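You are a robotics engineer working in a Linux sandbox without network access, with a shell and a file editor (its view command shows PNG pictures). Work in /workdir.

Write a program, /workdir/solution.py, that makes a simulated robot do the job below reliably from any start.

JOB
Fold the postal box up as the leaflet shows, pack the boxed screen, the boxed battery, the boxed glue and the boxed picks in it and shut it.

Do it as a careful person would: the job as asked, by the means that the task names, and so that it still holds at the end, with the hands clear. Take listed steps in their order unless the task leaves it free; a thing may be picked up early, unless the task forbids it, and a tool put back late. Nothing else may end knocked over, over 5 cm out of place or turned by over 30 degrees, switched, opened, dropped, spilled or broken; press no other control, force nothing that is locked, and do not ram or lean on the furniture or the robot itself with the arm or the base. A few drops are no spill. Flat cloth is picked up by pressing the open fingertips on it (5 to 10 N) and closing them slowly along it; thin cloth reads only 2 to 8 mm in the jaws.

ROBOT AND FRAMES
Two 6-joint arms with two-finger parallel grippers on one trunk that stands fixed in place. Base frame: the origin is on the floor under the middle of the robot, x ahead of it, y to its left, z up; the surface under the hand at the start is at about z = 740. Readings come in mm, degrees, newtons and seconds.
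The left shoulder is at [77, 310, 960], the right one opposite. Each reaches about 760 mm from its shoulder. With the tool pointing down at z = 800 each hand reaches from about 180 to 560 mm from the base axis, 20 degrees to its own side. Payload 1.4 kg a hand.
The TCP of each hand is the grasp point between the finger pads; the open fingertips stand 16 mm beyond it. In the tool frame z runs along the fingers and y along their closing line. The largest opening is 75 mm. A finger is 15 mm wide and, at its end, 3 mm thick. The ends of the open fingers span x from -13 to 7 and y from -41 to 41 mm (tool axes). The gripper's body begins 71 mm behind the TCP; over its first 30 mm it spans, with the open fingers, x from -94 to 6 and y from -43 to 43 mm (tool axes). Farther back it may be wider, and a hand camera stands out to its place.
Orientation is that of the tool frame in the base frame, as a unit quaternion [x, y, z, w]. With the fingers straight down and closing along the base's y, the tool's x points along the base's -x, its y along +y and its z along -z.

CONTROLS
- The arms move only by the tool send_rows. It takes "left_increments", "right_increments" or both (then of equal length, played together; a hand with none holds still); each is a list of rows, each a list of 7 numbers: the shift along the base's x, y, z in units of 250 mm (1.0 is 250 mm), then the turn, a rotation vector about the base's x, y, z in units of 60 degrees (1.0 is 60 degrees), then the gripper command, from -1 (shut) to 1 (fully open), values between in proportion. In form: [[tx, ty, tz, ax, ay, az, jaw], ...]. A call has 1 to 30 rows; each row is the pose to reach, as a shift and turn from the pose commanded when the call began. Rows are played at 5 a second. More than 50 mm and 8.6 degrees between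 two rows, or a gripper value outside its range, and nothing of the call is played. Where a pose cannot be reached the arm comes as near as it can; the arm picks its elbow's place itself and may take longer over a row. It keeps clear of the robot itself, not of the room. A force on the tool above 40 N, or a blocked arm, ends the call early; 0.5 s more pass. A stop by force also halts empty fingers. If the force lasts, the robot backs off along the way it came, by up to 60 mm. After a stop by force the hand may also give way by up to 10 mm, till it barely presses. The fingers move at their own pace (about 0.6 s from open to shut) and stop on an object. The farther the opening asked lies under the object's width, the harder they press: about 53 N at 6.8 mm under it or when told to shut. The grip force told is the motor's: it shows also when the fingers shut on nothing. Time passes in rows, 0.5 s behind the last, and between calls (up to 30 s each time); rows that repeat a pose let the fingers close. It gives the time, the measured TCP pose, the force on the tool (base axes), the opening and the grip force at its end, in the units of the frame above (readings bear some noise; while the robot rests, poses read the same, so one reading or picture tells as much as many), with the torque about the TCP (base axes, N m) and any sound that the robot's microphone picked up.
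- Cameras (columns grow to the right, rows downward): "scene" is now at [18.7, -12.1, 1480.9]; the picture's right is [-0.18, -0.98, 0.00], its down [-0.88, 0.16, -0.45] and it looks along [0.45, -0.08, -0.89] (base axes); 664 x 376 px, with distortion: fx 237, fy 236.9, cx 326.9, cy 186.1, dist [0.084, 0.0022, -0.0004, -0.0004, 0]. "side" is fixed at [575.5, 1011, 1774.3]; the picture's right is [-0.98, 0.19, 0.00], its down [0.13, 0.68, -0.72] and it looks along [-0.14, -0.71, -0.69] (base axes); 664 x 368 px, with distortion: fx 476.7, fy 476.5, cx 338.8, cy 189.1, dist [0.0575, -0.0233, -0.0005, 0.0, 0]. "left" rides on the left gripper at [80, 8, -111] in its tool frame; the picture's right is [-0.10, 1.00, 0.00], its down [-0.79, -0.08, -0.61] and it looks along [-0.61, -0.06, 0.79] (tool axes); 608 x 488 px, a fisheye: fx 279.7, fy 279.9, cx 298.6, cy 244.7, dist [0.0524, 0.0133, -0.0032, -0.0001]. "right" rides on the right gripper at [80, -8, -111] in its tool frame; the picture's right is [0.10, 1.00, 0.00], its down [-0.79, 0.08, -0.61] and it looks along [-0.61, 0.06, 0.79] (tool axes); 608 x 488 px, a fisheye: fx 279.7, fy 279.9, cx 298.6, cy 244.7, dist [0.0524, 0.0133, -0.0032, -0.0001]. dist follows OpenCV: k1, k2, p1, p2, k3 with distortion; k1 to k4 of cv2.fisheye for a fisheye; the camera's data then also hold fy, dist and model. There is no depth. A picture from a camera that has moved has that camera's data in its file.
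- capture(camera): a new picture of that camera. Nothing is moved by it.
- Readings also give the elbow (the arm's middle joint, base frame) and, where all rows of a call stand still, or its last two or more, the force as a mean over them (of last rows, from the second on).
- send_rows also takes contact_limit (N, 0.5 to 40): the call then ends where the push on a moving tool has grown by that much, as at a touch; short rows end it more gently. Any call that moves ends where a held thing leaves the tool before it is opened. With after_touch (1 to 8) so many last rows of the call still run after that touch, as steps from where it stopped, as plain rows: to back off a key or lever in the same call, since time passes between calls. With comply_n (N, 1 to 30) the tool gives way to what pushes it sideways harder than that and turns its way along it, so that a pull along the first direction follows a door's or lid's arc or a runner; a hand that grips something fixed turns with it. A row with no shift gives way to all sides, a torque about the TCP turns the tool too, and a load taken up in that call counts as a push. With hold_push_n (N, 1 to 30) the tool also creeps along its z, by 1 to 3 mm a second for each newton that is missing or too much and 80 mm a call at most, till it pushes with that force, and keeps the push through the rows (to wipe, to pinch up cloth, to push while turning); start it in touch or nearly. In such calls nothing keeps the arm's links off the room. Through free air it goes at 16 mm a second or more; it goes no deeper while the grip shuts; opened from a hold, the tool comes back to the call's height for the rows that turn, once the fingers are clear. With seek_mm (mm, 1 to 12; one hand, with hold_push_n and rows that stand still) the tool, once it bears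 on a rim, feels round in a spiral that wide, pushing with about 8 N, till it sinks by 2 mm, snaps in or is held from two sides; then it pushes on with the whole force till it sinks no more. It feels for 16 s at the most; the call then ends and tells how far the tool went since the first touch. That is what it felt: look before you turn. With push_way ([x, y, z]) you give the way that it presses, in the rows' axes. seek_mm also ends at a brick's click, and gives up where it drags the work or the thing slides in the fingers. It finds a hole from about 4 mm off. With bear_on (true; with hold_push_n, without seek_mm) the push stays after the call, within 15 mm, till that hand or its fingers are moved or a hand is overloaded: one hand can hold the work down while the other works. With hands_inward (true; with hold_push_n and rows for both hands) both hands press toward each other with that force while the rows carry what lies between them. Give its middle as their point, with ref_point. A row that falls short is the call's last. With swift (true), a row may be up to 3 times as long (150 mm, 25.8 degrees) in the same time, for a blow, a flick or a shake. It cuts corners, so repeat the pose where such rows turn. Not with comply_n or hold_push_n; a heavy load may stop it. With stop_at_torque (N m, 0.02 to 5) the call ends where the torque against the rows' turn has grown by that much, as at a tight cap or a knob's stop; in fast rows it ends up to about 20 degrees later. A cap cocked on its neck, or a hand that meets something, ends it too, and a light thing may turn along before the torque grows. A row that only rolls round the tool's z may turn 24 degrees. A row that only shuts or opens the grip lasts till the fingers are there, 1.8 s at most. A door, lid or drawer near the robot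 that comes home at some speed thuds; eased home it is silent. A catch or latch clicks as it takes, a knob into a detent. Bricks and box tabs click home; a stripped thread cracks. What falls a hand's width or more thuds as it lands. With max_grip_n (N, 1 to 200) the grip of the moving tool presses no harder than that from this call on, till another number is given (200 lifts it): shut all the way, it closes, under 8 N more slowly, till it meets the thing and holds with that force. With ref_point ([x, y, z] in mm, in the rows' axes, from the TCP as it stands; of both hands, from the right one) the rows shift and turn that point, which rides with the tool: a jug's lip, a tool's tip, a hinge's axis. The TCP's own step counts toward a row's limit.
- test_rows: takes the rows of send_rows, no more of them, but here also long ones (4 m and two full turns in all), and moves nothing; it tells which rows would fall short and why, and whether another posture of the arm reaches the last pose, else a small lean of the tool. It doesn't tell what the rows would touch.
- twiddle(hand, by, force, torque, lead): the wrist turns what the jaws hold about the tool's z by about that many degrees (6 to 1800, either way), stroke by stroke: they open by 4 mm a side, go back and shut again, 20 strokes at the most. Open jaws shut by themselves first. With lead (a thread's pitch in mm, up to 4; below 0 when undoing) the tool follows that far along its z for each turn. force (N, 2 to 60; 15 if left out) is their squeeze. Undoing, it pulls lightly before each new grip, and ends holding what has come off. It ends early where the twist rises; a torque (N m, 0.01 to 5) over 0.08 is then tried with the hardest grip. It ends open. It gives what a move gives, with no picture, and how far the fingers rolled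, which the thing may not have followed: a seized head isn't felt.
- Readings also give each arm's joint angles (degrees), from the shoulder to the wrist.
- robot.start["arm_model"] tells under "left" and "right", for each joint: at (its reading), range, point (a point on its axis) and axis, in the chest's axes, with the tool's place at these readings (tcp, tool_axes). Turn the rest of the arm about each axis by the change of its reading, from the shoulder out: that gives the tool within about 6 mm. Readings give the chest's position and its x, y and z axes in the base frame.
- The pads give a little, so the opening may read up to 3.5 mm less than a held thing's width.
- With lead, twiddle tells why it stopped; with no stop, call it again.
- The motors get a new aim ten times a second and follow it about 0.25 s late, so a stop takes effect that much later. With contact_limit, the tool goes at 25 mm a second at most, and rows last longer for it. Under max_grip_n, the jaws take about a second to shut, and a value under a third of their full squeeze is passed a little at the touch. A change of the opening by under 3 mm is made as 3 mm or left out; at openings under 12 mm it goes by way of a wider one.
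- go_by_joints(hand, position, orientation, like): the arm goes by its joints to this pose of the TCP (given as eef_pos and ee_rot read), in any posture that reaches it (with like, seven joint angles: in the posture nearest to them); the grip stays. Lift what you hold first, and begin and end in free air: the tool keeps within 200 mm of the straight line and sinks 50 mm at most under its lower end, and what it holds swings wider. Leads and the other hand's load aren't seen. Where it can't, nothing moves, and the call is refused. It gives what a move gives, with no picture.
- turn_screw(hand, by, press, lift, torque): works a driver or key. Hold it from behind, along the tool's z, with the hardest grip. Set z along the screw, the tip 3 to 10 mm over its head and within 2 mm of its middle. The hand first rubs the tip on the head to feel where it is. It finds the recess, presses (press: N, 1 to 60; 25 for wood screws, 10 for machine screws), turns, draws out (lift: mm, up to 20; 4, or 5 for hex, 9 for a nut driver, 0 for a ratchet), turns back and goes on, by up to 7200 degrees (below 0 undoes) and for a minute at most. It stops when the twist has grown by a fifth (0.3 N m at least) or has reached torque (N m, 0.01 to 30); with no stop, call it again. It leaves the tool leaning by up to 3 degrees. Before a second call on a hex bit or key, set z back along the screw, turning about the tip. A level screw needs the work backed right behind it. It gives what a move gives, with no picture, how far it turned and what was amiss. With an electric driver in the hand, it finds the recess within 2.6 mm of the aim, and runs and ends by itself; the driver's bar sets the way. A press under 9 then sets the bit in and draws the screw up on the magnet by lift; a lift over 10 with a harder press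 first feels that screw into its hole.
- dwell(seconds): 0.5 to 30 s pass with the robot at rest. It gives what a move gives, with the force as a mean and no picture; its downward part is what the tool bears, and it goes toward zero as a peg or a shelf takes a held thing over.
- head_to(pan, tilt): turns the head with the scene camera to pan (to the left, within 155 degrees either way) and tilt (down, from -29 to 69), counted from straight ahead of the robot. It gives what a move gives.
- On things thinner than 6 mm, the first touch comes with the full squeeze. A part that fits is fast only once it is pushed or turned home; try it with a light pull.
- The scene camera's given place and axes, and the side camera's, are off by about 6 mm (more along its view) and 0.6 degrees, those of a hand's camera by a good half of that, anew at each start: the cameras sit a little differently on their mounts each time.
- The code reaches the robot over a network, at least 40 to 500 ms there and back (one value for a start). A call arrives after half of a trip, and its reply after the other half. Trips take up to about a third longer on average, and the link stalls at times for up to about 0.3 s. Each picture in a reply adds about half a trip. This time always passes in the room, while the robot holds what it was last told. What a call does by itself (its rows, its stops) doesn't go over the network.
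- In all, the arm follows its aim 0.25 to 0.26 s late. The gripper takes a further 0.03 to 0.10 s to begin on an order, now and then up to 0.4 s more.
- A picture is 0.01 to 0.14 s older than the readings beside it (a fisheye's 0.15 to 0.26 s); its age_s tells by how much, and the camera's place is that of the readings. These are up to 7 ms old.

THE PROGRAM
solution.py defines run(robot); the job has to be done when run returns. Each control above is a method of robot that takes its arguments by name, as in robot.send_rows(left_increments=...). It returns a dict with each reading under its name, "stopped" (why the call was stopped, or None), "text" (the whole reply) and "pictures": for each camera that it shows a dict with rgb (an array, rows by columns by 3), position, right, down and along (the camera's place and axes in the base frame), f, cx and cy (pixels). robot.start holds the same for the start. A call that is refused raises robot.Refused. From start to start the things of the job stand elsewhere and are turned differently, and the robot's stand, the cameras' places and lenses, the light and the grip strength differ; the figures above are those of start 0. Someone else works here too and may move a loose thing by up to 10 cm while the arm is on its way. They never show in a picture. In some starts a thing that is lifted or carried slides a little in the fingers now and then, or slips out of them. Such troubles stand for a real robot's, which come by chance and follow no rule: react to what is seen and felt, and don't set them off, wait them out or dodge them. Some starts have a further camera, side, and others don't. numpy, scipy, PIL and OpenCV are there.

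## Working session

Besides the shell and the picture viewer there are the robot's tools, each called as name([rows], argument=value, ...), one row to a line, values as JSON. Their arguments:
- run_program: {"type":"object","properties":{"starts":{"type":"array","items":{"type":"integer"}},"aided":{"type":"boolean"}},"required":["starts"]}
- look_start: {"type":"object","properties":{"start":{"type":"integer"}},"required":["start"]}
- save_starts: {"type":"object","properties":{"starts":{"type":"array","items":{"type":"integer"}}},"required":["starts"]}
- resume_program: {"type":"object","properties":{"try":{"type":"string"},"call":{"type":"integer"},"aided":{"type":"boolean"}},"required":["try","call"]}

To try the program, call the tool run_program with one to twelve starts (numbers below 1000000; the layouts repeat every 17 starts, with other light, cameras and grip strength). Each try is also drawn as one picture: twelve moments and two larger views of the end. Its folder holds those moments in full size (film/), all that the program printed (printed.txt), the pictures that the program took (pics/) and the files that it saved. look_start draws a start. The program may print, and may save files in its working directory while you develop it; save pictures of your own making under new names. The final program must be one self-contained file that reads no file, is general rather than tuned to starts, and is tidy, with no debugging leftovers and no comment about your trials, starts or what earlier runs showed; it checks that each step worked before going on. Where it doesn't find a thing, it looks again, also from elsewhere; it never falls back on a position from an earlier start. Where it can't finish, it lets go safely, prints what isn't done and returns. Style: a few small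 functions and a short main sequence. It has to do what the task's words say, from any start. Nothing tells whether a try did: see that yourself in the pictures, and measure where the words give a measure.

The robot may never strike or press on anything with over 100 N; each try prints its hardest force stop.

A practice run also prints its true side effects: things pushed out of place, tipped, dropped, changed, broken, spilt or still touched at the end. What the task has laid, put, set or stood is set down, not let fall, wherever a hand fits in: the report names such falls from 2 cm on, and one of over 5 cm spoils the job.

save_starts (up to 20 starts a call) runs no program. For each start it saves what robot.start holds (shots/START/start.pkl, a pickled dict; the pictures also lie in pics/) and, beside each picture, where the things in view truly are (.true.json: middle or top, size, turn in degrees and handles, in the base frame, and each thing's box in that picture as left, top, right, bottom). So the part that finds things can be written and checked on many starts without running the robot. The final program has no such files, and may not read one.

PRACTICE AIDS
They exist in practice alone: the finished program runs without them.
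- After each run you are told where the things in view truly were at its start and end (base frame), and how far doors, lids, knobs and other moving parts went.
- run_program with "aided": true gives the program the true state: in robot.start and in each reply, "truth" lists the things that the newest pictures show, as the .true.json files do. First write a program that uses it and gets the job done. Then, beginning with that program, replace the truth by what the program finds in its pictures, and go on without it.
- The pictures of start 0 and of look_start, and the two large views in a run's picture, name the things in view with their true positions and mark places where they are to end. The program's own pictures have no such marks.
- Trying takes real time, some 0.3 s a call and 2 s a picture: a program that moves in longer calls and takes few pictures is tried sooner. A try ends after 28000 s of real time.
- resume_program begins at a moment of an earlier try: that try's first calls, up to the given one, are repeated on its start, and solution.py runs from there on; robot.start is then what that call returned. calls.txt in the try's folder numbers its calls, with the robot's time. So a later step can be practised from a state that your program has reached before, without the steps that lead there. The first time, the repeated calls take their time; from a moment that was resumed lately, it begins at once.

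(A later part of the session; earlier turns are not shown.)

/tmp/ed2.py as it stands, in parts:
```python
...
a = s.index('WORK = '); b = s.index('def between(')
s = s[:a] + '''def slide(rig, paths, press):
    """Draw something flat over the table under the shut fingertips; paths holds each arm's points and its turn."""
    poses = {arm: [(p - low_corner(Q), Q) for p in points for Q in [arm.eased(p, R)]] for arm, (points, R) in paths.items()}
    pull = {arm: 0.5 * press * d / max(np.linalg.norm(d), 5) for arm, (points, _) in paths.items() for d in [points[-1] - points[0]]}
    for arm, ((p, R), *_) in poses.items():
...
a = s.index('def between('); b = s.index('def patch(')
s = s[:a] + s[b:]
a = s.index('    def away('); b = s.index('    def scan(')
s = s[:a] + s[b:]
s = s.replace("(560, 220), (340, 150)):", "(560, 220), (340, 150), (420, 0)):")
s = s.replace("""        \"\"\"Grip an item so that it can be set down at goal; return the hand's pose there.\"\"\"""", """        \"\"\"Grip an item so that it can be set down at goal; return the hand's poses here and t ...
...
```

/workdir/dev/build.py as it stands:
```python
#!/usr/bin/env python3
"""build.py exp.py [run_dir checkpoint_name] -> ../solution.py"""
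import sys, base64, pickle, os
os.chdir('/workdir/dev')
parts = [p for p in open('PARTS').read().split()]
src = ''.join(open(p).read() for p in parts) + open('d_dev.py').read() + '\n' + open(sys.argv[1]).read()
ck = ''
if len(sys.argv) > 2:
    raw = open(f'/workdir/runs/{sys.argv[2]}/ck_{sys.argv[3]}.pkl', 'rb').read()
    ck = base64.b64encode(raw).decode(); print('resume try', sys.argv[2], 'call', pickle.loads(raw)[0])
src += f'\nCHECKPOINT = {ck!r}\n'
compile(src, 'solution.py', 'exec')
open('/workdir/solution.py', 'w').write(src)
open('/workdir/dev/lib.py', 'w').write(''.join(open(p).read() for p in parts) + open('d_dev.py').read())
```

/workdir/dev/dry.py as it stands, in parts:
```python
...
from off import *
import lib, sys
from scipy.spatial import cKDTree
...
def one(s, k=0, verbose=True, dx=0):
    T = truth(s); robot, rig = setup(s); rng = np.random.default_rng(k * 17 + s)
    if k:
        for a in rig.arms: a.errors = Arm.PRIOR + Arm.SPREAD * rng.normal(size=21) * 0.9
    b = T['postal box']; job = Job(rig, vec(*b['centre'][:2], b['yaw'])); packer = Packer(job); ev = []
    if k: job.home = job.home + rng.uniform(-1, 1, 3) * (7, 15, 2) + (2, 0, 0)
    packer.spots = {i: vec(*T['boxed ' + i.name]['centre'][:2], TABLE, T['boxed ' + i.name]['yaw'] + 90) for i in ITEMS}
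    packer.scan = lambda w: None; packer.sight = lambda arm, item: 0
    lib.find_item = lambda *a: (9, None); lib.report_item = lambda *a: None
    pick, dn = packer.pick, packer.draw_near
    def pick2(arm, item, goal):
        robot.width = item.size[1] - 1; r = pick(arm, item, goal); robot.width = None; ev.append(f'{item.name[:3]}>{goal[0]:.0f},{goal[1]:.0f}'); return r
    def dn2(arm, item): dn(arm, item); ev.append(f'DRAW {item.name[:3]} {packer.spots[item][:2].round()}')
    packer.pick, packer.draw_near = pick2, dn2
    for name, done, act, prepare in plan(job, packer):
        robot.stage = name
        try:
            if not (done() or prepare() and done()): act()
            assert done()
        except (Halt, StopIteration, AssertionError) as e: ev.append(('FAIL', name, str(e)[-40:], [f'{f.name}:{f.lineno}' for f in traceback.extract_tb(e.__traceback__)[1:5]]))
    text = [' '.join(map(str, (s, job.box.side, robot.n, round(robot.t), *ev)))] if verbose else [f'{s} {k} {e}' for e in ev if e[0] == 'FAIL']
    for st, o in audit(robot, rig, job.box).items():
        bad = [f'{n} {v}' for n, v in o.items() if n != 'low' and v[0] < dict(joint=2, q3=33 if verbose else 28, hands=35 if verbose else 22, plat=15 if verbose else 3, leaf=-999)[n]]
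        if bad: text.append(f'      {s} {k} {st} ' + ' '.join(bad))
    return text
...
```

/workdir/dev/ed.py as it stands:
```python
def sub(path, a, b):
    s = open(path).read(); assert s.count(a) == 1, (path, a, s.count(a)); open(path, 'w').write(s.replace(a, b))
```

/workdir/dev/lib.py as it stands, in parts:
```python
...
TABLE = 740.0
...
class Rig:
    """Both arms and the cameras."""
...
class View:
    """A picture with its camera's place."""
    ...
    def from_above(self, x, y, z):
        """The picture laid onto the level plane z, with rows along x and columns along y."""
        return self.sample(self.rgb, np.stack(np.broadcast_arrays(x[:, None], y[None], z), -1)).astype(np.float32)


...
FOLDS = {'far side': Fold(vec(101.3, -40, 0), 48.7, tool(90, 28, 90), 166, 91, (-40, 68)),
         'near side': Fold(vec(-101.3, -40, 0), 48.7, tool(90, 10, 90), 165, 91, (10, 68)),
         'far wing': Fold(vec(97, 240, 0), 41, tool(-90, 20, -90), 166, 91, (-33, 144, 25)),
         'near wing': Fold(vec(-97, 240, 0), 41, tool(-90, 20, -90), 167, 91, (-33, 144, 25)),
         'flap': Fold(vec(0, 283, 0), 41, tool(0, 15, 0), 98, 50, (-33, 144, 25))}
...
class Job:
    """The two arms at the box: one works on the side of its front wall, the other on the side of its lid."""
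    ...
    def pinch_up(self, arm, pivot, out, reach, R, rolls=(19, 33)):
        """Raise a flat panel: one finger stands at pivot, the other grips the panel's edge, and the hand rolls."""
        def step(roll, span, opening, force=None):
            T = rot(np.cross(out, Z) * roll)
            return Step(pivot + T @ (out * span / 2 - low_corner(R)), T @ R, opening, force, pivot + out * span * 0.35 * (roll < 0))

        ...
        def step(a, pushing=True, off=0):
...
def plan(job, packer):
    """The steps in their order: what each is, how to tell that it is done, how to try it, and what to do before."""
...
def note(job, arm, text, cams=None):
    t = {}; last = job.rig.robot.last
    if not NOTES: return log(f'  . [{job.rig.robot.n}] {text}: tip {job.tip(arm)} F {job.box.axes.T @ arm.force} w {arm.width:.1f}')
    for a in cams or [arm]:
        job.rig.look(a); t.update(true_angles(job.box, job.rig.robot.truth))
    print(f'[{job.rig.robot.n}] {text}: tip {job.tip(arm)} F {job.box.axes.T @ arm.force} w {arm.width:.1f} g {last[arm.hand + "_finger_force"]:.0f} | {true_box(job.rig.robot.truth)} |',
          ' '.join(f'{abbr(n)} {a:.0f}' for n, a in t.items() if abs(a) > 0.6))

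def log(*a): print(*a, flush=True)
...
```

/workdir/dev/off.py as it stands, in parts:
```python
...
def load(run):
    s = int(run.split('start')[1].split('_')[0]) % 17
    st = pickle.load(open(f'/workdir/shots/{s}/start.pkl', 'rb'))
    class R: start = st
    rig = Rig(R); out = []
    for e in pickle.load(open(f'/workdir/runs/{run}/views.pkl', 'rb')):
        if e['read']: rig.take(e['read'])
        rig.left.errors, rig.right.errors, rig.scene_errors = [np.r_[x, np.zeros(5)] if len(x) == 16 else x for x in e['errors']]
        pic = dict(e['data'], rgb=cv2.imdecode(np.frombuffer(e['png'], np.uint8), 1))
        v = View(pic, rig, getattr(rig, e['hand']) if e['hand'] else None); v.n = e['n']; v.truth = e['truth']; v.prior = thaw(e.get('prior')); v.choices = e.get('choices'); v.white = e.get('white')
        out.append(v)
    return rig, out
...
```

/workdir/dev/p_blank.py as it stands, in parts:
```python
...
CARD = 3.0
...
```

View /tmp/a.png

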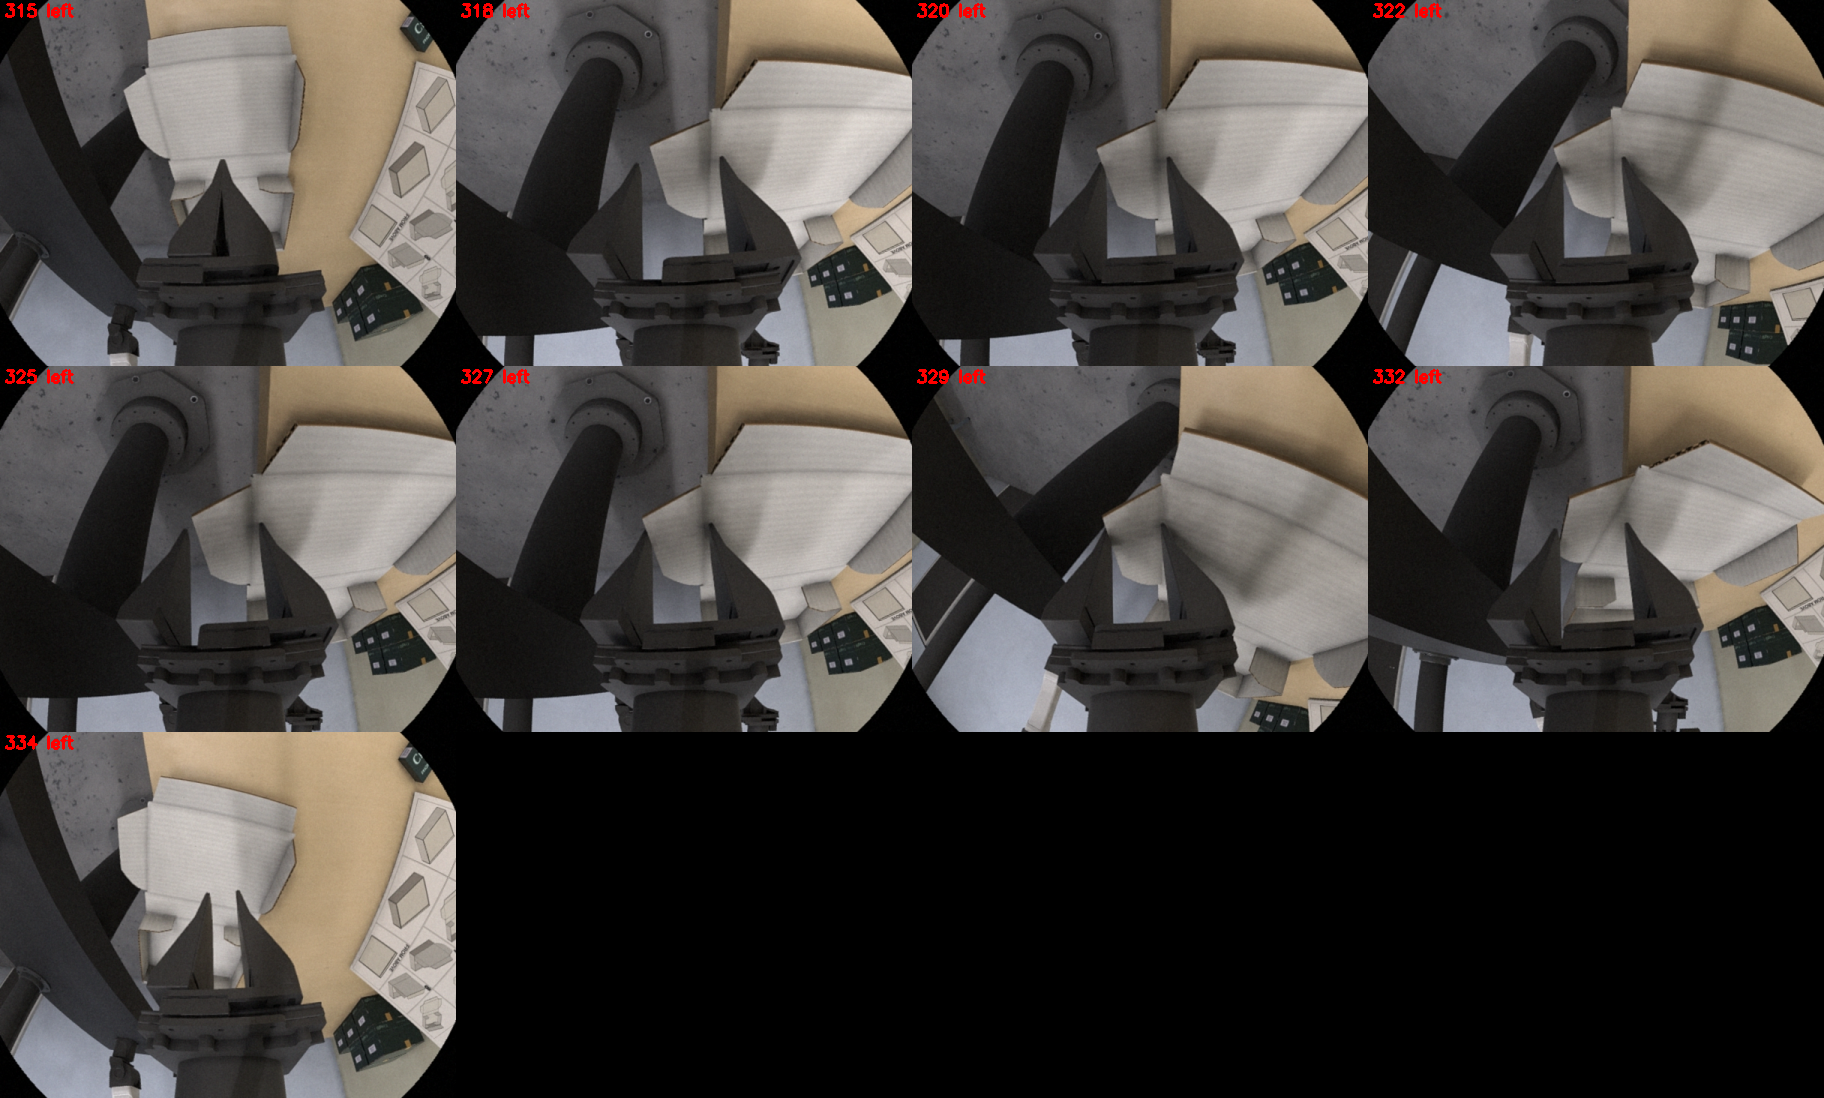

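```bash
cd /workdir/dev; cat > e42.py <<'E'
NOTES = False
def main(robot, state):
    global NOTES
    first, job, packer = state; rig = job.rig; rig.robot = robot
    name, *step = plan(job, packer)[first + 1]
    step[0]()
    fold = FOLDS['near wing']; out = -X
    go = Job.go; count = [0]
    def slow(self, arm, *steps, **o):
        global NOTES
        count[0] += 1
        if count[0] < 8: return go(self, arm, *steps, **o)
        NOTES = True
        for s in steps:
            go(self, arm, s, **o); note(self, arm, f'step {count[0]}')
    Job.go = slow
    job.pinch_up(job.back, fold.at - 12.5 * out + CARD * Z, out, fold.length + 12.5, fold.R)
E
python3 build.py e42.py 079_start43 9; cat p_blank.py | sed -n 1,400p
```

```text
resume try 079_start43 call 313


# ---------------------------------------------------------------- finding the blank

CARD = 3.0
# half of the flat blank's outline in its own frame: x across, y toward the lid, origin in the floor's middle
OUTLINE = np.array([
    (0, -182.5), (37, -182.5), (37, -185.5), (69, -185.5), (69, -182.5), (96, -182.5), (99.2, -129), (101, -129),
    (103, -138), (138, -138), (147.7, -119), (148.2, -79), (150, -79), (150, 78), (148.2, 78), (148.2, 115.5),
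    (138.4, 134), (103, 134), (99, 135.5), (110, 140), (120.7, 150.2), (130, 164.5), (138.1, 182), (138.1, 262),
    (99, 276.8), (97, 283), (93.6, 283), (81.3, 324), (0, 324)])


def placed(points, spot):
    """Points of the box's frame in the base frame; spot is the floor's x, y and turn."""
    return points @ rot(Z * spot[2]).T + vec(spot[0], spot[1], TABLE)


def outline_samples(step=6.0):
    points, normals = [], []
    for a, b in zip(OUTLINE, OUTLINE[1:]):
        length = np.linalg.norm(b - a)
        t = (b - a) / length
        for d in np.arange(3, length - 2.9, step) if length > 10 else []:
            for s in (1, -1):
                points.append([s * (a[0] + t[0] * d), a[1] + t[1] * d, CARD])
                normals.append([s * t[1], -t[0], 0])
    return np.array(points), np.array(normals)


def edge_profiles(view, points, normals, tangents, reach, camera=None):
    """The drop in brightness along a line across each edge: the lines' pixels, their ways and the drops."""
    uv = view.project(points, camera)
    along = view.project(points + tangents, camera) - uv
    n = along[:, ::-1] * [-1, 1] / np.linalg.norm(along, axis=1)[:, None]
    n *= np.sign(((view.project(points + normals, camera) - uv) * n).sum(1))[:, None]
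    line = (uv[:, None] + np.arange(-reach - 1, reach + 1.01, 0.5)[:, None] * n[:, None]).astype(np.float32)
    profile = cv2.remap(view.blue, line[..., 0], line[..., 1], cv2.INTER_LINEAR, borderValue=np.nan)
    return line[:, 1:-1], n, (profile[:, :-2] - profile[:, 2:]) / (profile[:, 1:-1] + 30)


def find_edges(*where):
    """Where the card's bright face ends near each outline point: the points found, their pixels and normals."""
    line, n, drop = edge_profiles(*where)
    drop = np.nan_to_num(drop)
    i, k = np.arange(len(n)), drop[:, 1:-1].argmax(1) + 1
    a, b, c = drop[i, k - 1], drop[i, k], drop[i, k + 1]
    ok = (b > 0.03) & (a > 0) & (c > 0) & (b >= a) & (b >= c)
    shift = 0.25 * (a - c) / np.minimum(a - 2 * b + c, -1e-9)
    return ok, (line[i, k] + shift[:, None] * n)[ok], n[ok]


def match_outline(view, spot, reaches):
    """Fit the camera's place to the flat blank at spot; return the outline points seen, their pixels and normals."""
    points, normals = outline_samples()
    world, facing, x = placed(points, spot), normals @ rot(Z * spot[2]).T, np.zeros(6)
    camera = lambda x: (view.place + x[:3], rot(x[3:]) @ view.axes)
    for reach in reaches:
        ok, uv, n = find_edges(view, world, facing, np.cross(facing, Z), reach, camera(x))
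        miss = lambda x: ((view.project(world[ok], camera(x)) - uv) * n).sum(1)
        x = least_squares(lambda x: np.r_[miss(x), x[:3] / 30, x[3:] / 6], x, loss='cauchy', f_scale=reach / 5).x
    good = np.abs(miss(x)) < 1.0
    return points[ok][good], uv[good], n[good]


def fit_spot(view, spot):
    points, uv, n = match_outline(view, spot, (6, 4, 3, 2))
    return least_squares(lambda s: ((view.project(placed(points, s)) - uv) * n).sum(1), spot).x


def find_fingertips(views):
    """Pixels of the two fingertips in pictures that one camera took with its fingers open."""
    grey = np.max([v.rgb.astype(np.float32).mean(2) for v in views], 0)
    found = []
    for u0, v0 in ((226, 210), (372, 210)):
        patch = cv2.resize(grey[v0 - 30:v0 + 25, u0 - 28:u0 + 28], None, fx=4, fy=4, interpolation=cv2.INTER_CUBIC)
        labels = cv2.connectedComponents((patch < np.percentile(patch, [4, 55]).mean()).astype(np.uint8))[1]
        v, u = np.nonzero(labels == np.bincount(labels[-1][labels[-1] > 0], minlength=1).argmax())
        found.append((u0 - 28.4 + u[v <= v.min() + 8].mean() / 4, v0 - 30.5 + v.min() / 4))
    return np.array(found)


def calibrate(rig, spot, views):
    """Fit the errors of both arms and of the scene camera, and the blank's spot, to pictures of the blank."""
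    opened = [[v for v in views if v.arm is arm and v.width > 70] for arm in rig.arms]
    tips = [(vs[0], find_fingertips(vs)) for vs in opened]
    x = prior = np.r_[Arm.PRIOR, Arm.PRIOR, np.zeros(6), spot]
    spread = np.r_[Arm.SPREAD, Arm.SPREAD, [7.0] * 3, [0.6] * 3, 30, 30, 10]
    share = {rig.left: slice(0, 21), rig.right: slice(21, 42), None: slice(42, 48)}
    camera = functools.cache(lambda view, errors: view.camera(np.array(errors)))

    def edge_misses(x, view, points, uv, n):
        return ((view.project(placed(points, x[48:]), camera(view, tuple(x[share[view.arm]]))) - uv) * n).sum(1)

    def misses(x):
        out = [(x - prior) / spread]
        out += [edge_misses(x, *s) * w * np.sqrt((10 if s[0].arm else 60) / len(s[1])) for s, w in zip(seen, trust)]
        for v, uv in tips:
            p, R = v.arm.true_pose(v.motors, v.joints, x[share[v.arm]])
            ends = p + np.array([[5.5, -38.8, 0], [5.5, 38.8, 0]]) @ R.T
            out.append((v.project(ends, v.camera(x[share[v.arm]])) - uv).ravel() / 0.7)
        return np.concatenate(out)

    for reaches in ((26, 16, 8, 4, 3), (8, 4, 3), (4, 3)):
        seen = [(v, *match_outline(v, x[48:], reaches if v.arm else (5, 3, 2))) for v in views]
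        seen = [s for s in seen if len(s[1]) > 50]
        trust = np.ones(len(seen))
        for _ in range(3):
            x = least_squares(misses, x, x_scale=spread, max_nfev=4).x
            scatter = np.array([np.sqrt(np.mean(edge_misses(x, *s) ** 2)) for s in seen])
            trust = 1 / np.sqrt(1 + (scatter / 1.5) ** 4)
        rig.left.errors, rig.right.errors, rig.scene_errors = x[:21], x[21:42], x[42:48]
        for v in views:
            v.place, v.axes = v.camera(x[share[v.arm]])
    return x[48:], scatter


def tool(heading, lean=0.0, toward=0.0):
    """Fingers down with the hand's camera looking along heading, then leaned so that they point toward a heading."""
    return rot(lean * vec(sin(toward), -cos(toward), 0)) @ rot(Z * heading) @ DOWN


def parked(arm):
    return vec(270, 470 * arm.side, 990), tool(20 * arm.side)


def survey(rig, arm, spot):
    """Pictures of the blank by one hand's camera from several postures."""
    s, views = arm.side, []
    x = np.clip(spot[0] - 30, 330, 400)
    for dx, y, z, heading, lean, toward, opening in (
            (-80, 230, 900, -50, 10, -50, 75), (0, 60, 850, -130, 30, -40, 75), (60, -60, 840, -140, 15, -60, 75),
            (70, -40, 830, -30, 15, -20, 0), (-30, -60, 820, 40, 20, -90, 0), (-30, 70, 820, -10, 12, 170, 0),
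            (-110, 60, 830, 0, 20, 0, 0), (90, 170, 840, -110, 20, -110, 75)):
        rig.move({arm: [(vec(x + dx, y * s, z), tool(heading * s, lean, toward * s), opening)]}, rest=2)
        views.append(rig.look(arm))
    rig.move({arm: [(vec(300, 300 * s, 950), tool(0)), parked(arm)]})
    return views


def find_blank(rig):
    """Find the flat blank, and calibrate the arms on it; again if it was moved meanwhile."""
    rig.move({arm: [parked(arm)] for arm in rig.arms})
    for tilt in (60, 54, 66, 60):
        rig.take(rig.call('head_to', pan=0, tilt=tilt))
        scene = rig.look()
        score, box = search(scene, Box(vec(400, 0, 0)), range(0, 360, 4))
        log('search', score, box.spot)
        if score < 0.4:
            continue
        spot = fit_spot(scene, box.spot)
        views = [scene] + survey(rig, rig.left, spot) + survey(rig, rig.right, spot)
        scene = rig.look()
        moved = fit_spot(scene, search(scene, box, range(-40, 41, 4))[1].spot) - spot
        log('moved', moved)
        if np.abs(np.r_[moved[:2], 3 * wrap(moved[2])]).max() > 3:
            continue
        spot, scatter = calibrate(rig, spot, views)
        for arm in rig.arms:
            arm.white = card_tint([v for v in views if v.arm is arm], spot)
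        log('blank', spot, len(scatter), scatter, (rig.left.white * 100).round(), (rig.right.white * 100).round())
        return spot
    raise Halt('the postal box is not to be found')
```

resume_program(try="079_start43", call=313, aided=true)

```text
start 43: the program ran to its end; ended at 947 s after 22 calls; force stops 0; side effects: none; picture: runs/081_start43/film.png
truly, at the start (base frame, mm): postal box middle [461.0, 23.0, 741.0], turned -1.0 degrees; boxed screen middle [655.0, 452.0, 749.0], turned -89.0 degrees; postal box inside top [461.0, 24.0, 743.0], turned -1.0 degrees; boxed battery middle [692.0, 341.0, 749.0], turned 148.0 degrees; boxed glue middle [408.0, -342.0, 750.0], turned -176.0 degrees; boxed picks middle [538.0, -264.0, 748.0], turned 23.0 degrees; postal box left front ear middle [335.0, -83.0, 741.0], turned to -0.0 degrees (shut 90.0, open 0.0); postal box left side middle [335.0, 24.0, 741.0], turned to 0.0 degrees (shut 90.0, open 0.0); postal box wall top middle [460.0, -110.0, 741.0], turned to -0.0 degrees (shut 90.0, open 0.0); postal box front wall middle [460.0, -83.0, 741.0], turned to -0.0 degrees (shut 90.0, open 0.0); postal box inner wall middle [460.0, -137.0, 741.0], turned to -0.0 degrees (shut 90.0, open 0.0); postal box left back ear middle [337.0, 129.0, 741.0], turned to 0.0 degrees (shut 90.0, open 0.0); postal box right front ear middle [586.0, -86.0, 741.0], turned to -0.0 degrees (shut 90.0, open 0.0); postal box back wall middle [462.0, 129.0, 741.0], turned to -0.0 degrees (shut 90.0, open 0.0); postal box lid flap middle [464.0, 325.0, 741.0], turned to 0.0 degrees (shut 90.0, open 0.0); postal box right side middle [587.0, 22.0, 741.0], turned to 0.0 degrees (shut 90.0, open 0.0)
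truly, at the end (base frame, mm): postal box middle [283.0, -39.0, 741.0], turned -22.0 degrees; boxed screen middle [655.0, 452.0, 749.0], turned -89.0 degrees; postal box inside top [284.0, -38.0, 743.0], turned -22.0 degrees; boxed battery middle [692.0, 341.0, 749.0], turned 148.0 degrees; boxed glue middle [349.0, -345.0, 750.0], turned -90.0 degrees; boxed picks middle [330.0, -419.0, 748.0], turned -89.0 degrees; postal box left lid wing middle [256.0, 197.0, 758.0], turned to 17.9 degrees (shut 90.0, open 0.0); postal box lid middle [361.0, 151.0, 752.0], turned to -1.5 degrees (shut 90.0, open 0.0); postal box lid flap middle [396.0, 238.0, 766.0], turned to 21.1 degrees (shut 90.0, open 0.0); postal box left back ear middle [244.0, 63.0, 765.0], turned to 86.1 degrees (shut 90.0, open 0.0); postal box back wall middle [323.0, 58.0, 744.0], turned to 5.8 degrees (shut 90.0, open 0.0); postal box right lid wing middle [452.0, 116.0, 771.0], turned to 89.1 degrees (shut 90.0, open 0.0); postal box left side middle [189.0, -1.0, 766.0], turned to 90.1 degrees (shut 90.0, open 0.0); postal box right back ear middle [383.0, 7.0, 765.0], turned to 85.4 degrees (shut 90.0, open 0.0); postal box wall top middle [254.0, -112.0, 789.0], turned to 92.4 degrees (shut 90.0, open 0.0); postal box right side middle [377.0, -78.0, 766.0], turned to 90.1 degrees (shut 90.0, open 0.0)
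truly, parts that move: postal box left front ear turns from 90 (shut) to 0 (open) degrees: -0 at the start, -0 to -0 on the way, -0 at the end; postal box left side turns from 90 (shut) to 0 (open) degrees: 0 at the start, 0 to 90.1 on the way, 90.1 at the end; postal box wall top turns from 90 (shut) to 0 (open) degrees: -0 at the start, -0 to 92.4 on the way, 92.4 at the end; postal box front wall turns from 90 (shut) to 0 (open) degrees: -0 at the start, -0 to 89.4 on the way, 89.4 at the end; postal box inner wall turns from 90 (shut) to 0 (open) degrees: -0 at the start, -0 to 86.8 on the way, 86.8 at the end; postal box left back ear turns from 90 (shut) to 0 (open) degrees: 0 at the start, 0 to 86.2 on the way, 86.1 at the end; postal box right front ear turns from 90 (shut) to 0 (open) degrees: -0 at the start, -0 to 89.6 on the way, 89.6 at the end; postal box back wall turns from 90 (shut) to 0 (open) degrees: -0 at the start, -0 to 7.1 on the way, 5.8 at the end
```

```bash
cd /workdir/dev; cat ../runs/081_start43/log.txt | cut -c1-200; python3 - <<'E'
import pickle, sys, numpy as np, cv2
sys.path.insert(0,'.')
from off import *
import lib
ims=[]
for s in range(17):
    st=pickle.load(open(f'/workdir/shots/{s}/start.pkl','rb')); rig=Rig(type('R',(),dict(start=st))())
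    v=View(st['pictures']['scene'],rig,None)
    x=np.arange(100,800,2.); y=np.arange(-100,100,2.)
    top=v.from_above(x,np.r_[np.arange(-480,-400,2.),np.arange(400,480,2.)],TABLE)
    w=np.median(np.log((top[...,0]+1)/(top[...,2]+1)),1)
    k=np.argmax(w>0.5*(w[:10].mean()+np.percentile(w,70)))
    print(s, x[k], end=' | ')
E
```

```text
[315] look l [389.7 -26.8] 0.2 q0.99 | 386,-21,741 1 t0 | NW 0/0
  . [317] landed: tip [-119.7  238.7    0.6] F [-2.2 -0.3 24. ] w 58.0
  . [318] closed: tip [-113.6  238.     0.8] F [-1.  -0.3 17.7] w 44.9
  . [319] roll 19 w 44.9: tip [-106.1  238.7    8.8] F [-4.8  1.1 33.2] w 43.7
  . [321] landed: tip [-118.5  237.6    1.5] F [-2.3 -0.4 24. ] w 51.1
  . [322] closed: tip [-114.8  238.3    1. ] F [-1.4  0.8 22. ] w 42.3
  . [323] roll 33 w 42.3: tip [-105.2  238.5   11.2] F [-6.2  1.3 24.4] w 36.5
[325] step 8: tip [-113.   236.7   14.3] F [-0.  -0.2  8.4] w 48.2 g 0 | 373,-21,790 1 t25 | NW 19 flap 21 NBE 86 back 7 FW 89 FFE 90 front 89 top 92 inner 87
[327] step 8: tip [-113.   236.7   14.3] F [-1.2  0.7  9.3] w 48.2 g 0 | 373,-21,790 1 t25 | NW 19 flap 21 NBE 86 back 7 FW 89 FFE 90 front 89 top 92 inner 87
[329] step 8: tip [-120.8  236.6    7.9] F [-0.7  0.8  3.1] w 48.4 g 0 | 351,-28,779 -4 t24 | NW 19 flap 21 NBE 86 back 7 FW 89 FFE 90 top 92 front 89 inner 87
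[331] step 8: tip [-132.5  239.1    0.3] F [1.2 0.6 0.4] w 48.6 g 0 | 287,-37,751 -18 t15 | NW 19 flap 21 NBE 86 back 7 FW 89 NS 90 FBE 85 FS 90 top 92
[333] step 9: tip [-120.5  235.2    4.3] F [-0.  -0.7  0. ] w 48.7 g 0 | 284,-39,750 -21 t8 | NW 18 lid -1 flap 21 NBE 86 back 7 FW 89 NS 90 FBE 85 FS 90 top 92
[335] step 9: tip [-117.6  234.3   38.9] F [-0.1 -0.3 -0.5] w 48.7 g 0 | 283,-39,741 -22 t0 | NW 18 lid -2 flap 21 NBE 86 back 6 FW 89 NS 90 FBE 85 top 92 FS 90
0 196.0 | 1 196.0 | 2 200.0 | 3 198.0 | 4 202.0 | 5 232.0 | 6 232.0 | 7 200.0 | 8 206.0 | 9 282.0 | 10 272.0 | 11 242.0 | 12 188.0 | 13 236.0 | 14 200.0 | 15 284.0 | 16 286.0 | 
```

```bash
cd /workdir/dev; cat > t13.py <<'E'
from off import *
import lib, glob
ims=[]; seen=set()
for d in sorted(glob.glob('/workdir/runs/079_*')+glob.glob('/workdir/runs/072_*')+glob.glob('/workdir/runs/06*')):
    s=int(d.split('start')[1])%17
    if s in seen or not os.path.exists(d+'/views.pkl'): continue
    V=pickle.load(open(d+'/views.pkl','rb'))
    if not V or V[0]['n']>8 or len(V)<20: continue
    seen.add(s)
    e=[e for e in V if not e['hand']][1]
    rgb=cv2.imdecode(np.frombuffer(e['png'],np.uint8),1)
    rig=type('R',(),dict(scene_errors=V[19]['errors'][2]))()
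    v=View(dict(e['data'],rgb=rgb),rig,None)
    x=np.arange(100,800,3.); y=np.arange(-680,680,3.)
    top=v.from_above(x,y,TABLE).astype(np.uint8)[:,:,::-1].copy()
    for xx in (200,290,393): top[int((xx-100)/3),::4]=(0,0,255)
    top=top[::-1,::-1].copy(); cv2.putText(top,f'{s} {d[-11:]}',(4,16),0,0.55,(0,0,255),2); ims.append((s,top))
ims=[t for s,t in sorted(ims,key=lambda a:a[0])]
while len(ims)%4: ims.append(ims[0]*0)
cv2.imwrite('/tmp/a.png',np.vstack([np.hstack(ims[i:i+4]) for i in range(0,len(ims),4)]))
E
./py t13.py; cat off.py
```

```text
from lib import *
import lib
def load(run):
    s = int(run.split('start')[1].split('_')[0]) % 17
    st = pickle.load(open(f'/workdir/shots/{s}/start.pkl', 'rb'))
    class R: start = st
    rig = Rig(R); out = []
    for e in pickle.load(open(f'/workdir/runs/{run}/views.pkl', 'rb')):
        if e['read']: rig.take(e['read'])
        rig.left.errors, rig.right.errors, rig.scene_errors = [np.r_[x, np.zeros(5)] if len(x) == 16 else x for x in e['errors']]
        pic = dict(e['data'], rgb=cv2.imdecode(np.frombuffer(e['png'], np.uint8), 1))
        v = View(pic, rig, getattr(rig, e['hand']) if e['hand'] else None); v.n = e['n']; v.truth = e['truth']; v.prior = thaw(e.get('prior')); v.choices = e.get('choices'); v.white = e.get('white')
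        out.append(v)
    return rig, out
def tile(ims, cols, path='/tmp/a.png'):
    H = max(i.shape[0] for i in ims); W = max(i.shape[1] for i in ims)
    m = np.zeros((H*((len(ims)+cols-1)//cols), W*cols, 3), np.uint8)
    for k, i in enumerate(ims): m[(k//cols)*H:(k//cols)*H+i.shape[0], (k%cols)*W:(k%cols)*W+i.shape[1]] = i
    cv2.imwrite(path, m[:, :, ::-1])
def overlay(v, box, sc=1.0):
    im = cv2.resize(np.ascontiguousarray(v.rgb), None, fx=sc, fy=sc, interpolation=cv2.INTER_CUBIC)
    P = box.placed(box.edges(v.place))[0]
    for u in v.project(P): cv2.circle(im, tuple(np.round(((u + .5) * sc - .5) * 16).astype(int).tolist()), 14, (255, 0, 0), -1, cv2.LINE_AA, 4)
    cv2.putText(im, str(v.n), (4, 16), 0, 0.55, (255, 0, 0), 2)
    return imTraceback (most recent call last):
  File "/workdir/dev/t13.py", line 6, in <module>
    if s in seen or not os.path.exists(d+'/views.pkl'): continue
                        ^^
NameError: name 'os' is not defined. Did you mean: 'cos'? Or did you forget to import 'os'?
```

View /tmp/a.png

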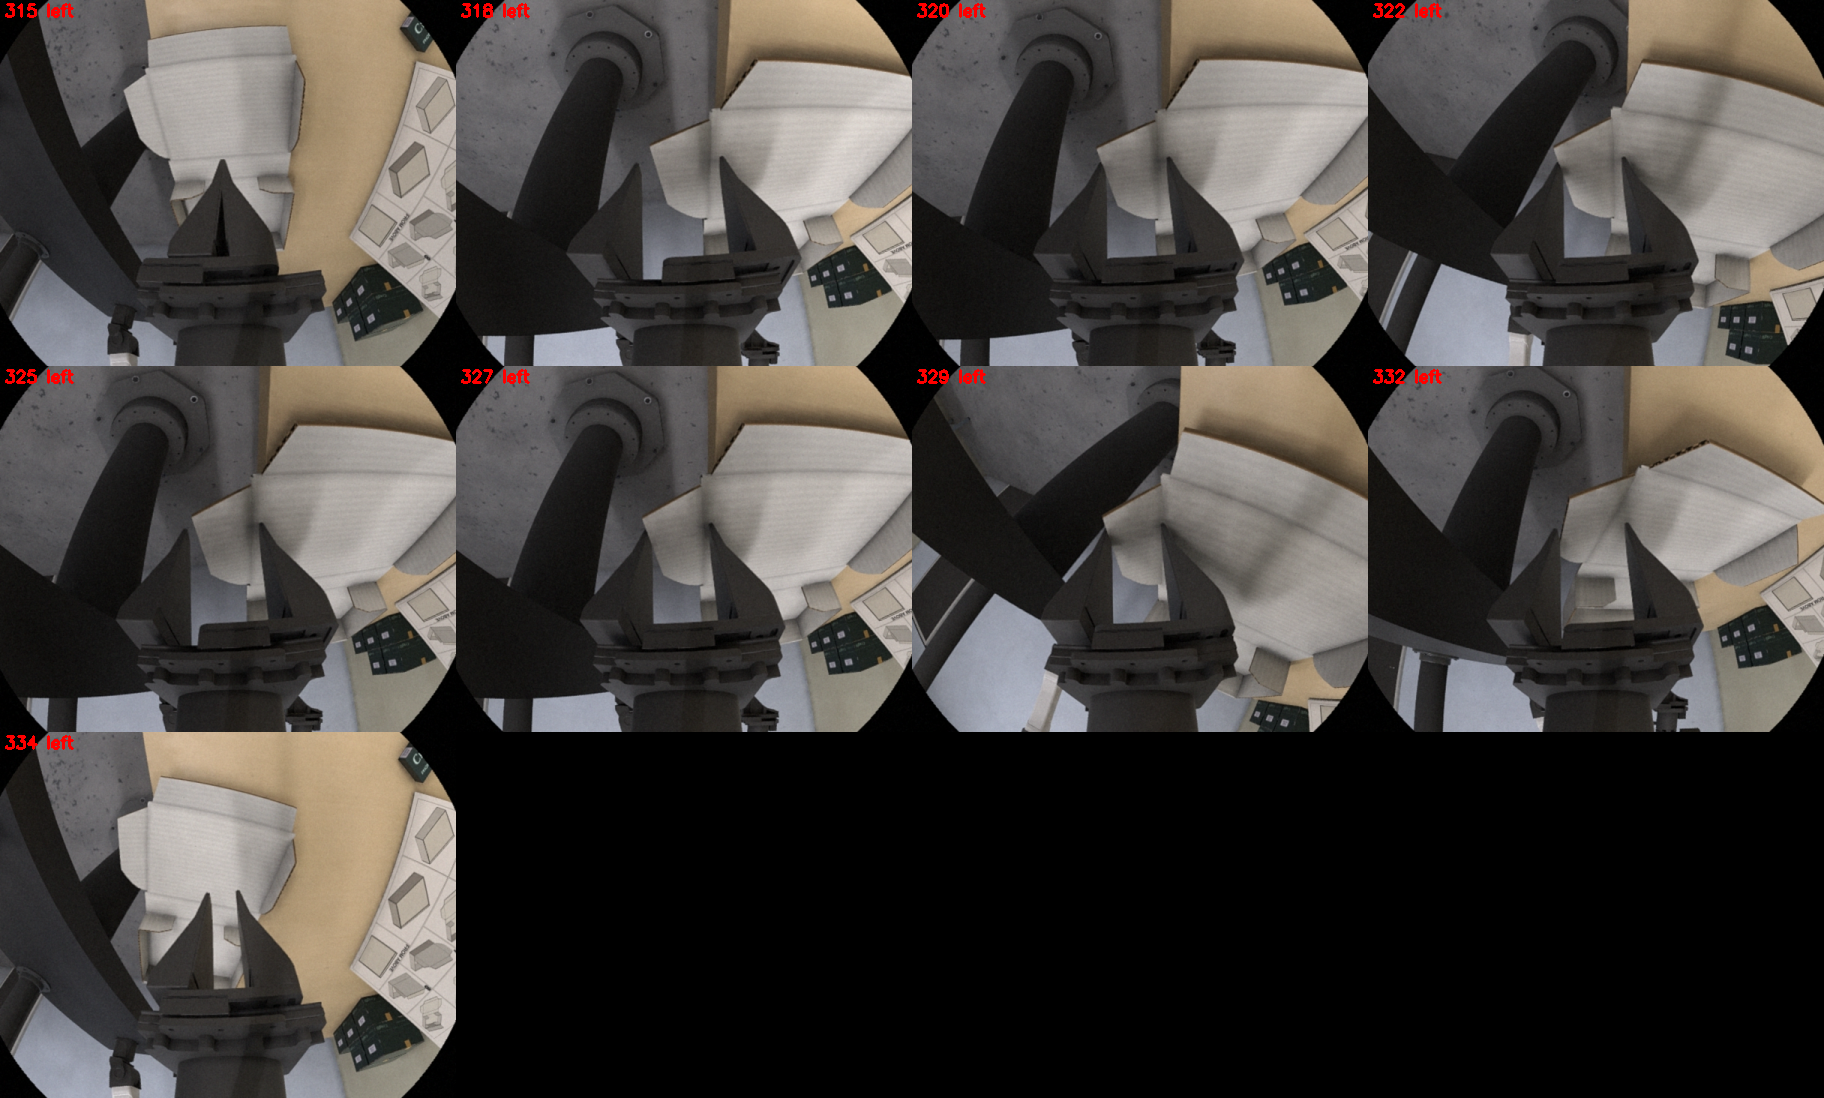

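```bash
cd /workdir/dev; sed -i 's/^import lib, glob/import lib, glob, os/' t13.py; ./py t13.py
```

```text
(no output)
```

View /tmp/a.png

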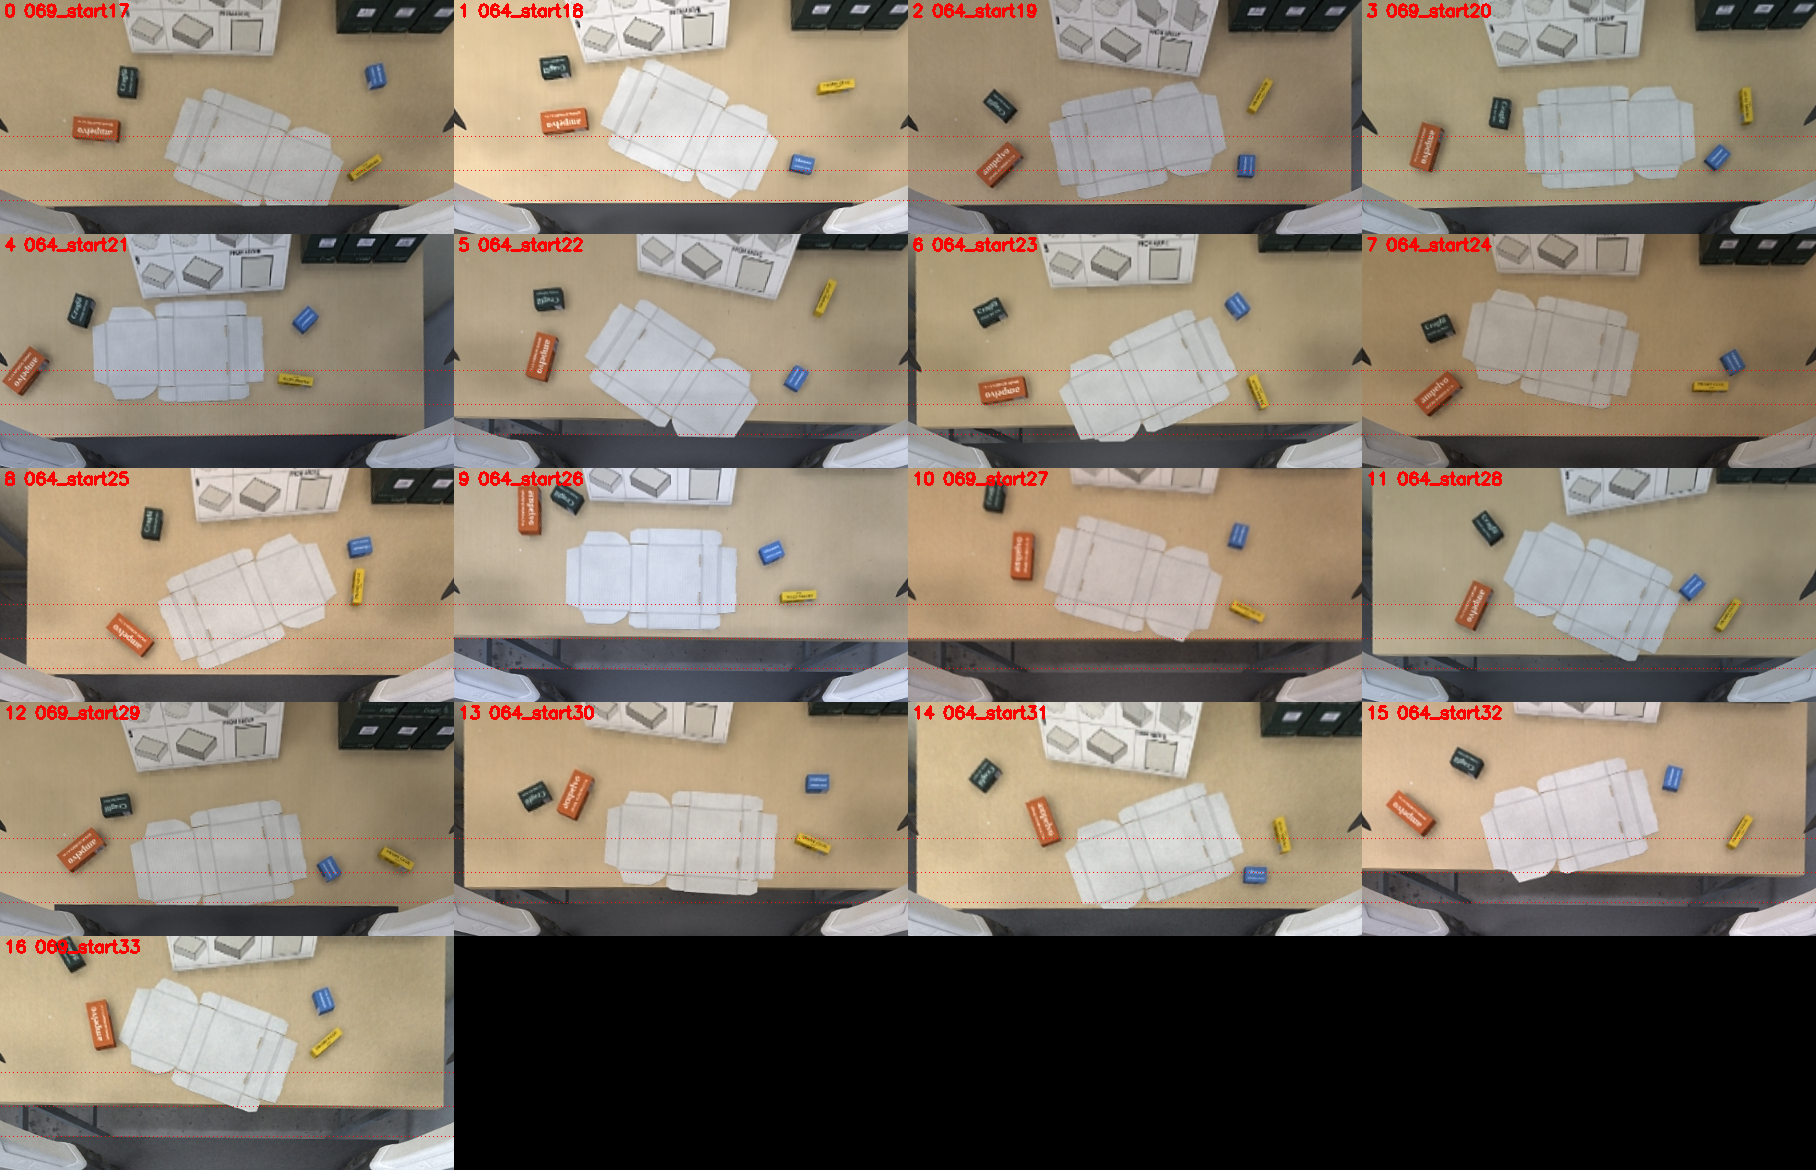

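```bash
cd /workdir/dev; mkdir -p old/c12; cp p_*.py d_dev.py old/c12/; cat > /tmp/e.py <<'E'
from ed import sub
sub('p_blank.py', '''def tool(heading''', '''def table_edge(scene):
    """The x of the table's near edge, where the floor's grey gives way to the colour of wood."""
    x, y = np.arange(150, 340, 1.0), np.r_[-480:-330:5.0, 330:480:5.0]
    top = scene.from_above(x, y, TABLE) + 1
    return x[2 + (np.diff(np.median(top[..., 0] - top[..., 2], 1), prepend=np.nan)[2:]).argmax()]


def tool(heading''')
E
cat ed.py; cat > t13.py <<'E'
from off import *
import lib, glob, os
def table_edge(scene):
    x, y = np.arange(160, 340, 1.0), np.r_[-480:-330:5.0, 330:480:5.0]
    red = np.median(scene.from_above(x, y, TABLE)[..., 0], 1)
    return x[np.flatnonzero(red < 0.8 * np.median(red[-25:])).max(initial=0)]
out={}
for d in sorted(glob.glob('/workdir/runs/079_*')+glob.glob('/workdir/runs/072_*')+glob.glob('/workdir/runs/06*')):
    s=int(d.split('start')[1])%17
    if not os.path.exists(d+'/views.pkl'): continue
    V=pickle.load(open(d+'/views.pkl','rb'))
    if not V or V[0]['n']>8 or len(V)<20: continue
    e=[e for e in V if not e['hand']][1]
    rgb=cv2.imdecode(np.frombuffer(e['png'],np.uint8),1)
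    rig=type('R',(),dict(scene_errors=V[19]['errors'][2]))()
    v=View(dict(e['data'],rgb=rgb),rig,None)
    out.setdefault(s,[]).append(int(table_edge(v)))
print(dict(sorted(out.items())))
E
./py t13.py
sed -i 's/^    if k: job.home = /    job.home[0] += float(os.environ.get("DX", 0))\n    if k: job.home = /; s/^import lib, sys/import lib, sys, os/' dry.py; DX=20 python3 dry.py 0 2>&1 | cut -c1-220
```

```text
def sub(path, a, b):
    s = open(path).read(); assert s.count(a) == 1, (path, a, s.count(a)); open(path, 'w').write(s.replace(a, b))
{0: [186, 187, 186], 1: [193, 191, 195], 2: [188, 191, 190], 3: [193, 186], 4: [199, 199, 197, 197], 5: [244, 246], 6: [229, 229, 229, 231], 7: [195, 195, 194], 8: [181, 181, 184, 185], 9: [290, 290, 297, 297], 10: [288, 288], 11: [239, 239, 238], 12: [191, 197], 13: [244, 242], 14: [182, 184], 15: [296, 296, 296, 290], 16: [293, 294]}
0 1 322 1017 scr>431,-10 bat>459,55 glu>345,31 pic>388,58
      0 0 fold the far side q3 (29, 'call:245')
      0 0 turn the back ears in q3 (29, 'call:245')
1 1 338 1058 scr>366,360 scr>431,-10 DRAW bat [548. 351.] bat>459,55 glu>345,31 pic>388,58
      1 0 fold the far side q3 (29, 'call:245')
2 1 338 1049 pic>331,-435 glu>350,-510 scr>431,-10 bat>459,55 glu>345,31 pic>388,58
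      2 0 turn the back ears in q3 (28, 'call:245')
3 1 339 1050 pic>331,-435 bat>341,360 scr>431,-10 bat>459,55 glu>345,31 pic>388,58
      3 0 fold the far side q3 (29, 'call:245')
4 -1 339 1059 glu>350,-345 pic>331,-420 scr>431,10 bat>459,-55 glu>345,-31 pic>388,-58
      4 0 fold the far side q3 (29, 'call:245')
5 1 338 1058 pic>331,-435 scr>431,-10 DRAW bat [539. 402.] bat>459,55 glu>345,31 pic>388,58
6 -1 337 1053 scr>366,450 scr>431,10 DRAW bat [539. 402.] bat>459,-55 glu>345,-31 pic>388,-58
      6 0 turn the back ears in q3 (29, 'call:245')
7 -1 339 1055 scr>366,450 glu>350,-345 scr>431,10 bat>459,-55 glu>345,-31 pic>388,-58
      7 0 fold the far side q3 (29, 'call:245')
8 1 346 1072 scr>366,360 glu>350,-435 scr>431,-10 DRAW bat [549. 326.] bat>459,55 glu>345,31 pic>388,58
      8 0 fold the far side q3 (29, 'call:245')
9 -1 352 1093 glu>350,-345 pic>331,-420 DRAW scr [526. 451.] scr>431,10 DRAW bat [544. 377.] bat>459,-55 glu>345,-31 pic>388,-58
      9 0 fold the far side q3 (29, 'call:245')
      9 0 turn the back ears in q3 (29, 'call:245')
10 1 355 1097 glu>350,-435 scr>366,360 pic>331,-510 scr>431,-10 DRAW bat [544. 377.] bat>459,55 glu>345,31 pic>388,58
      10 0 fold the far side q3 (29, 'call:245')
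      10 0 turn the back ears in q3 (29, 'call:245')
11 -1 348 1074 scr>366,450 pic>331,-495 bat>491,450 scr>431,10 bat>459,-55 glu>345,-31 pic>388,-58
      11 0 fold the far side q3 (29, 'call:245')
12 -1 339 1059 scr>366,450 bat>491,450 scr>431,10 bat>459,-55 glu>345,-31 pic>388,-58
      12 0 fold the far side q3 (29, 'call:245')
13 -1 330 1034 scr>366,450 scr>431,10 bat>459,-55 glu>345,-31 pic>388,-58
      13 0 turn the back ears in q3 (29, 'call:245')
14 -1 332 1043 scr>366,450 scr>431,10 bat>459,-55 glu>345,-31 pic>388,-58
      14 0 fold the far side q3 (29, 'call:245')
15 -1 330 1034 pic>331,-360 scr>431,10 bat>459,-55 glu>345,-31 pic>388,-58
      15 0 fold the far side q3 (29, 'call:245')
16 -1 346 1073 glu>350,-345 scr>366,450 scr>431,10 DRAW bat [534. 427.] bat>459,-55 glu>345,-31 pic>388,-58
      16 0 turn the back ears in q3 (29, 'call:245')
```

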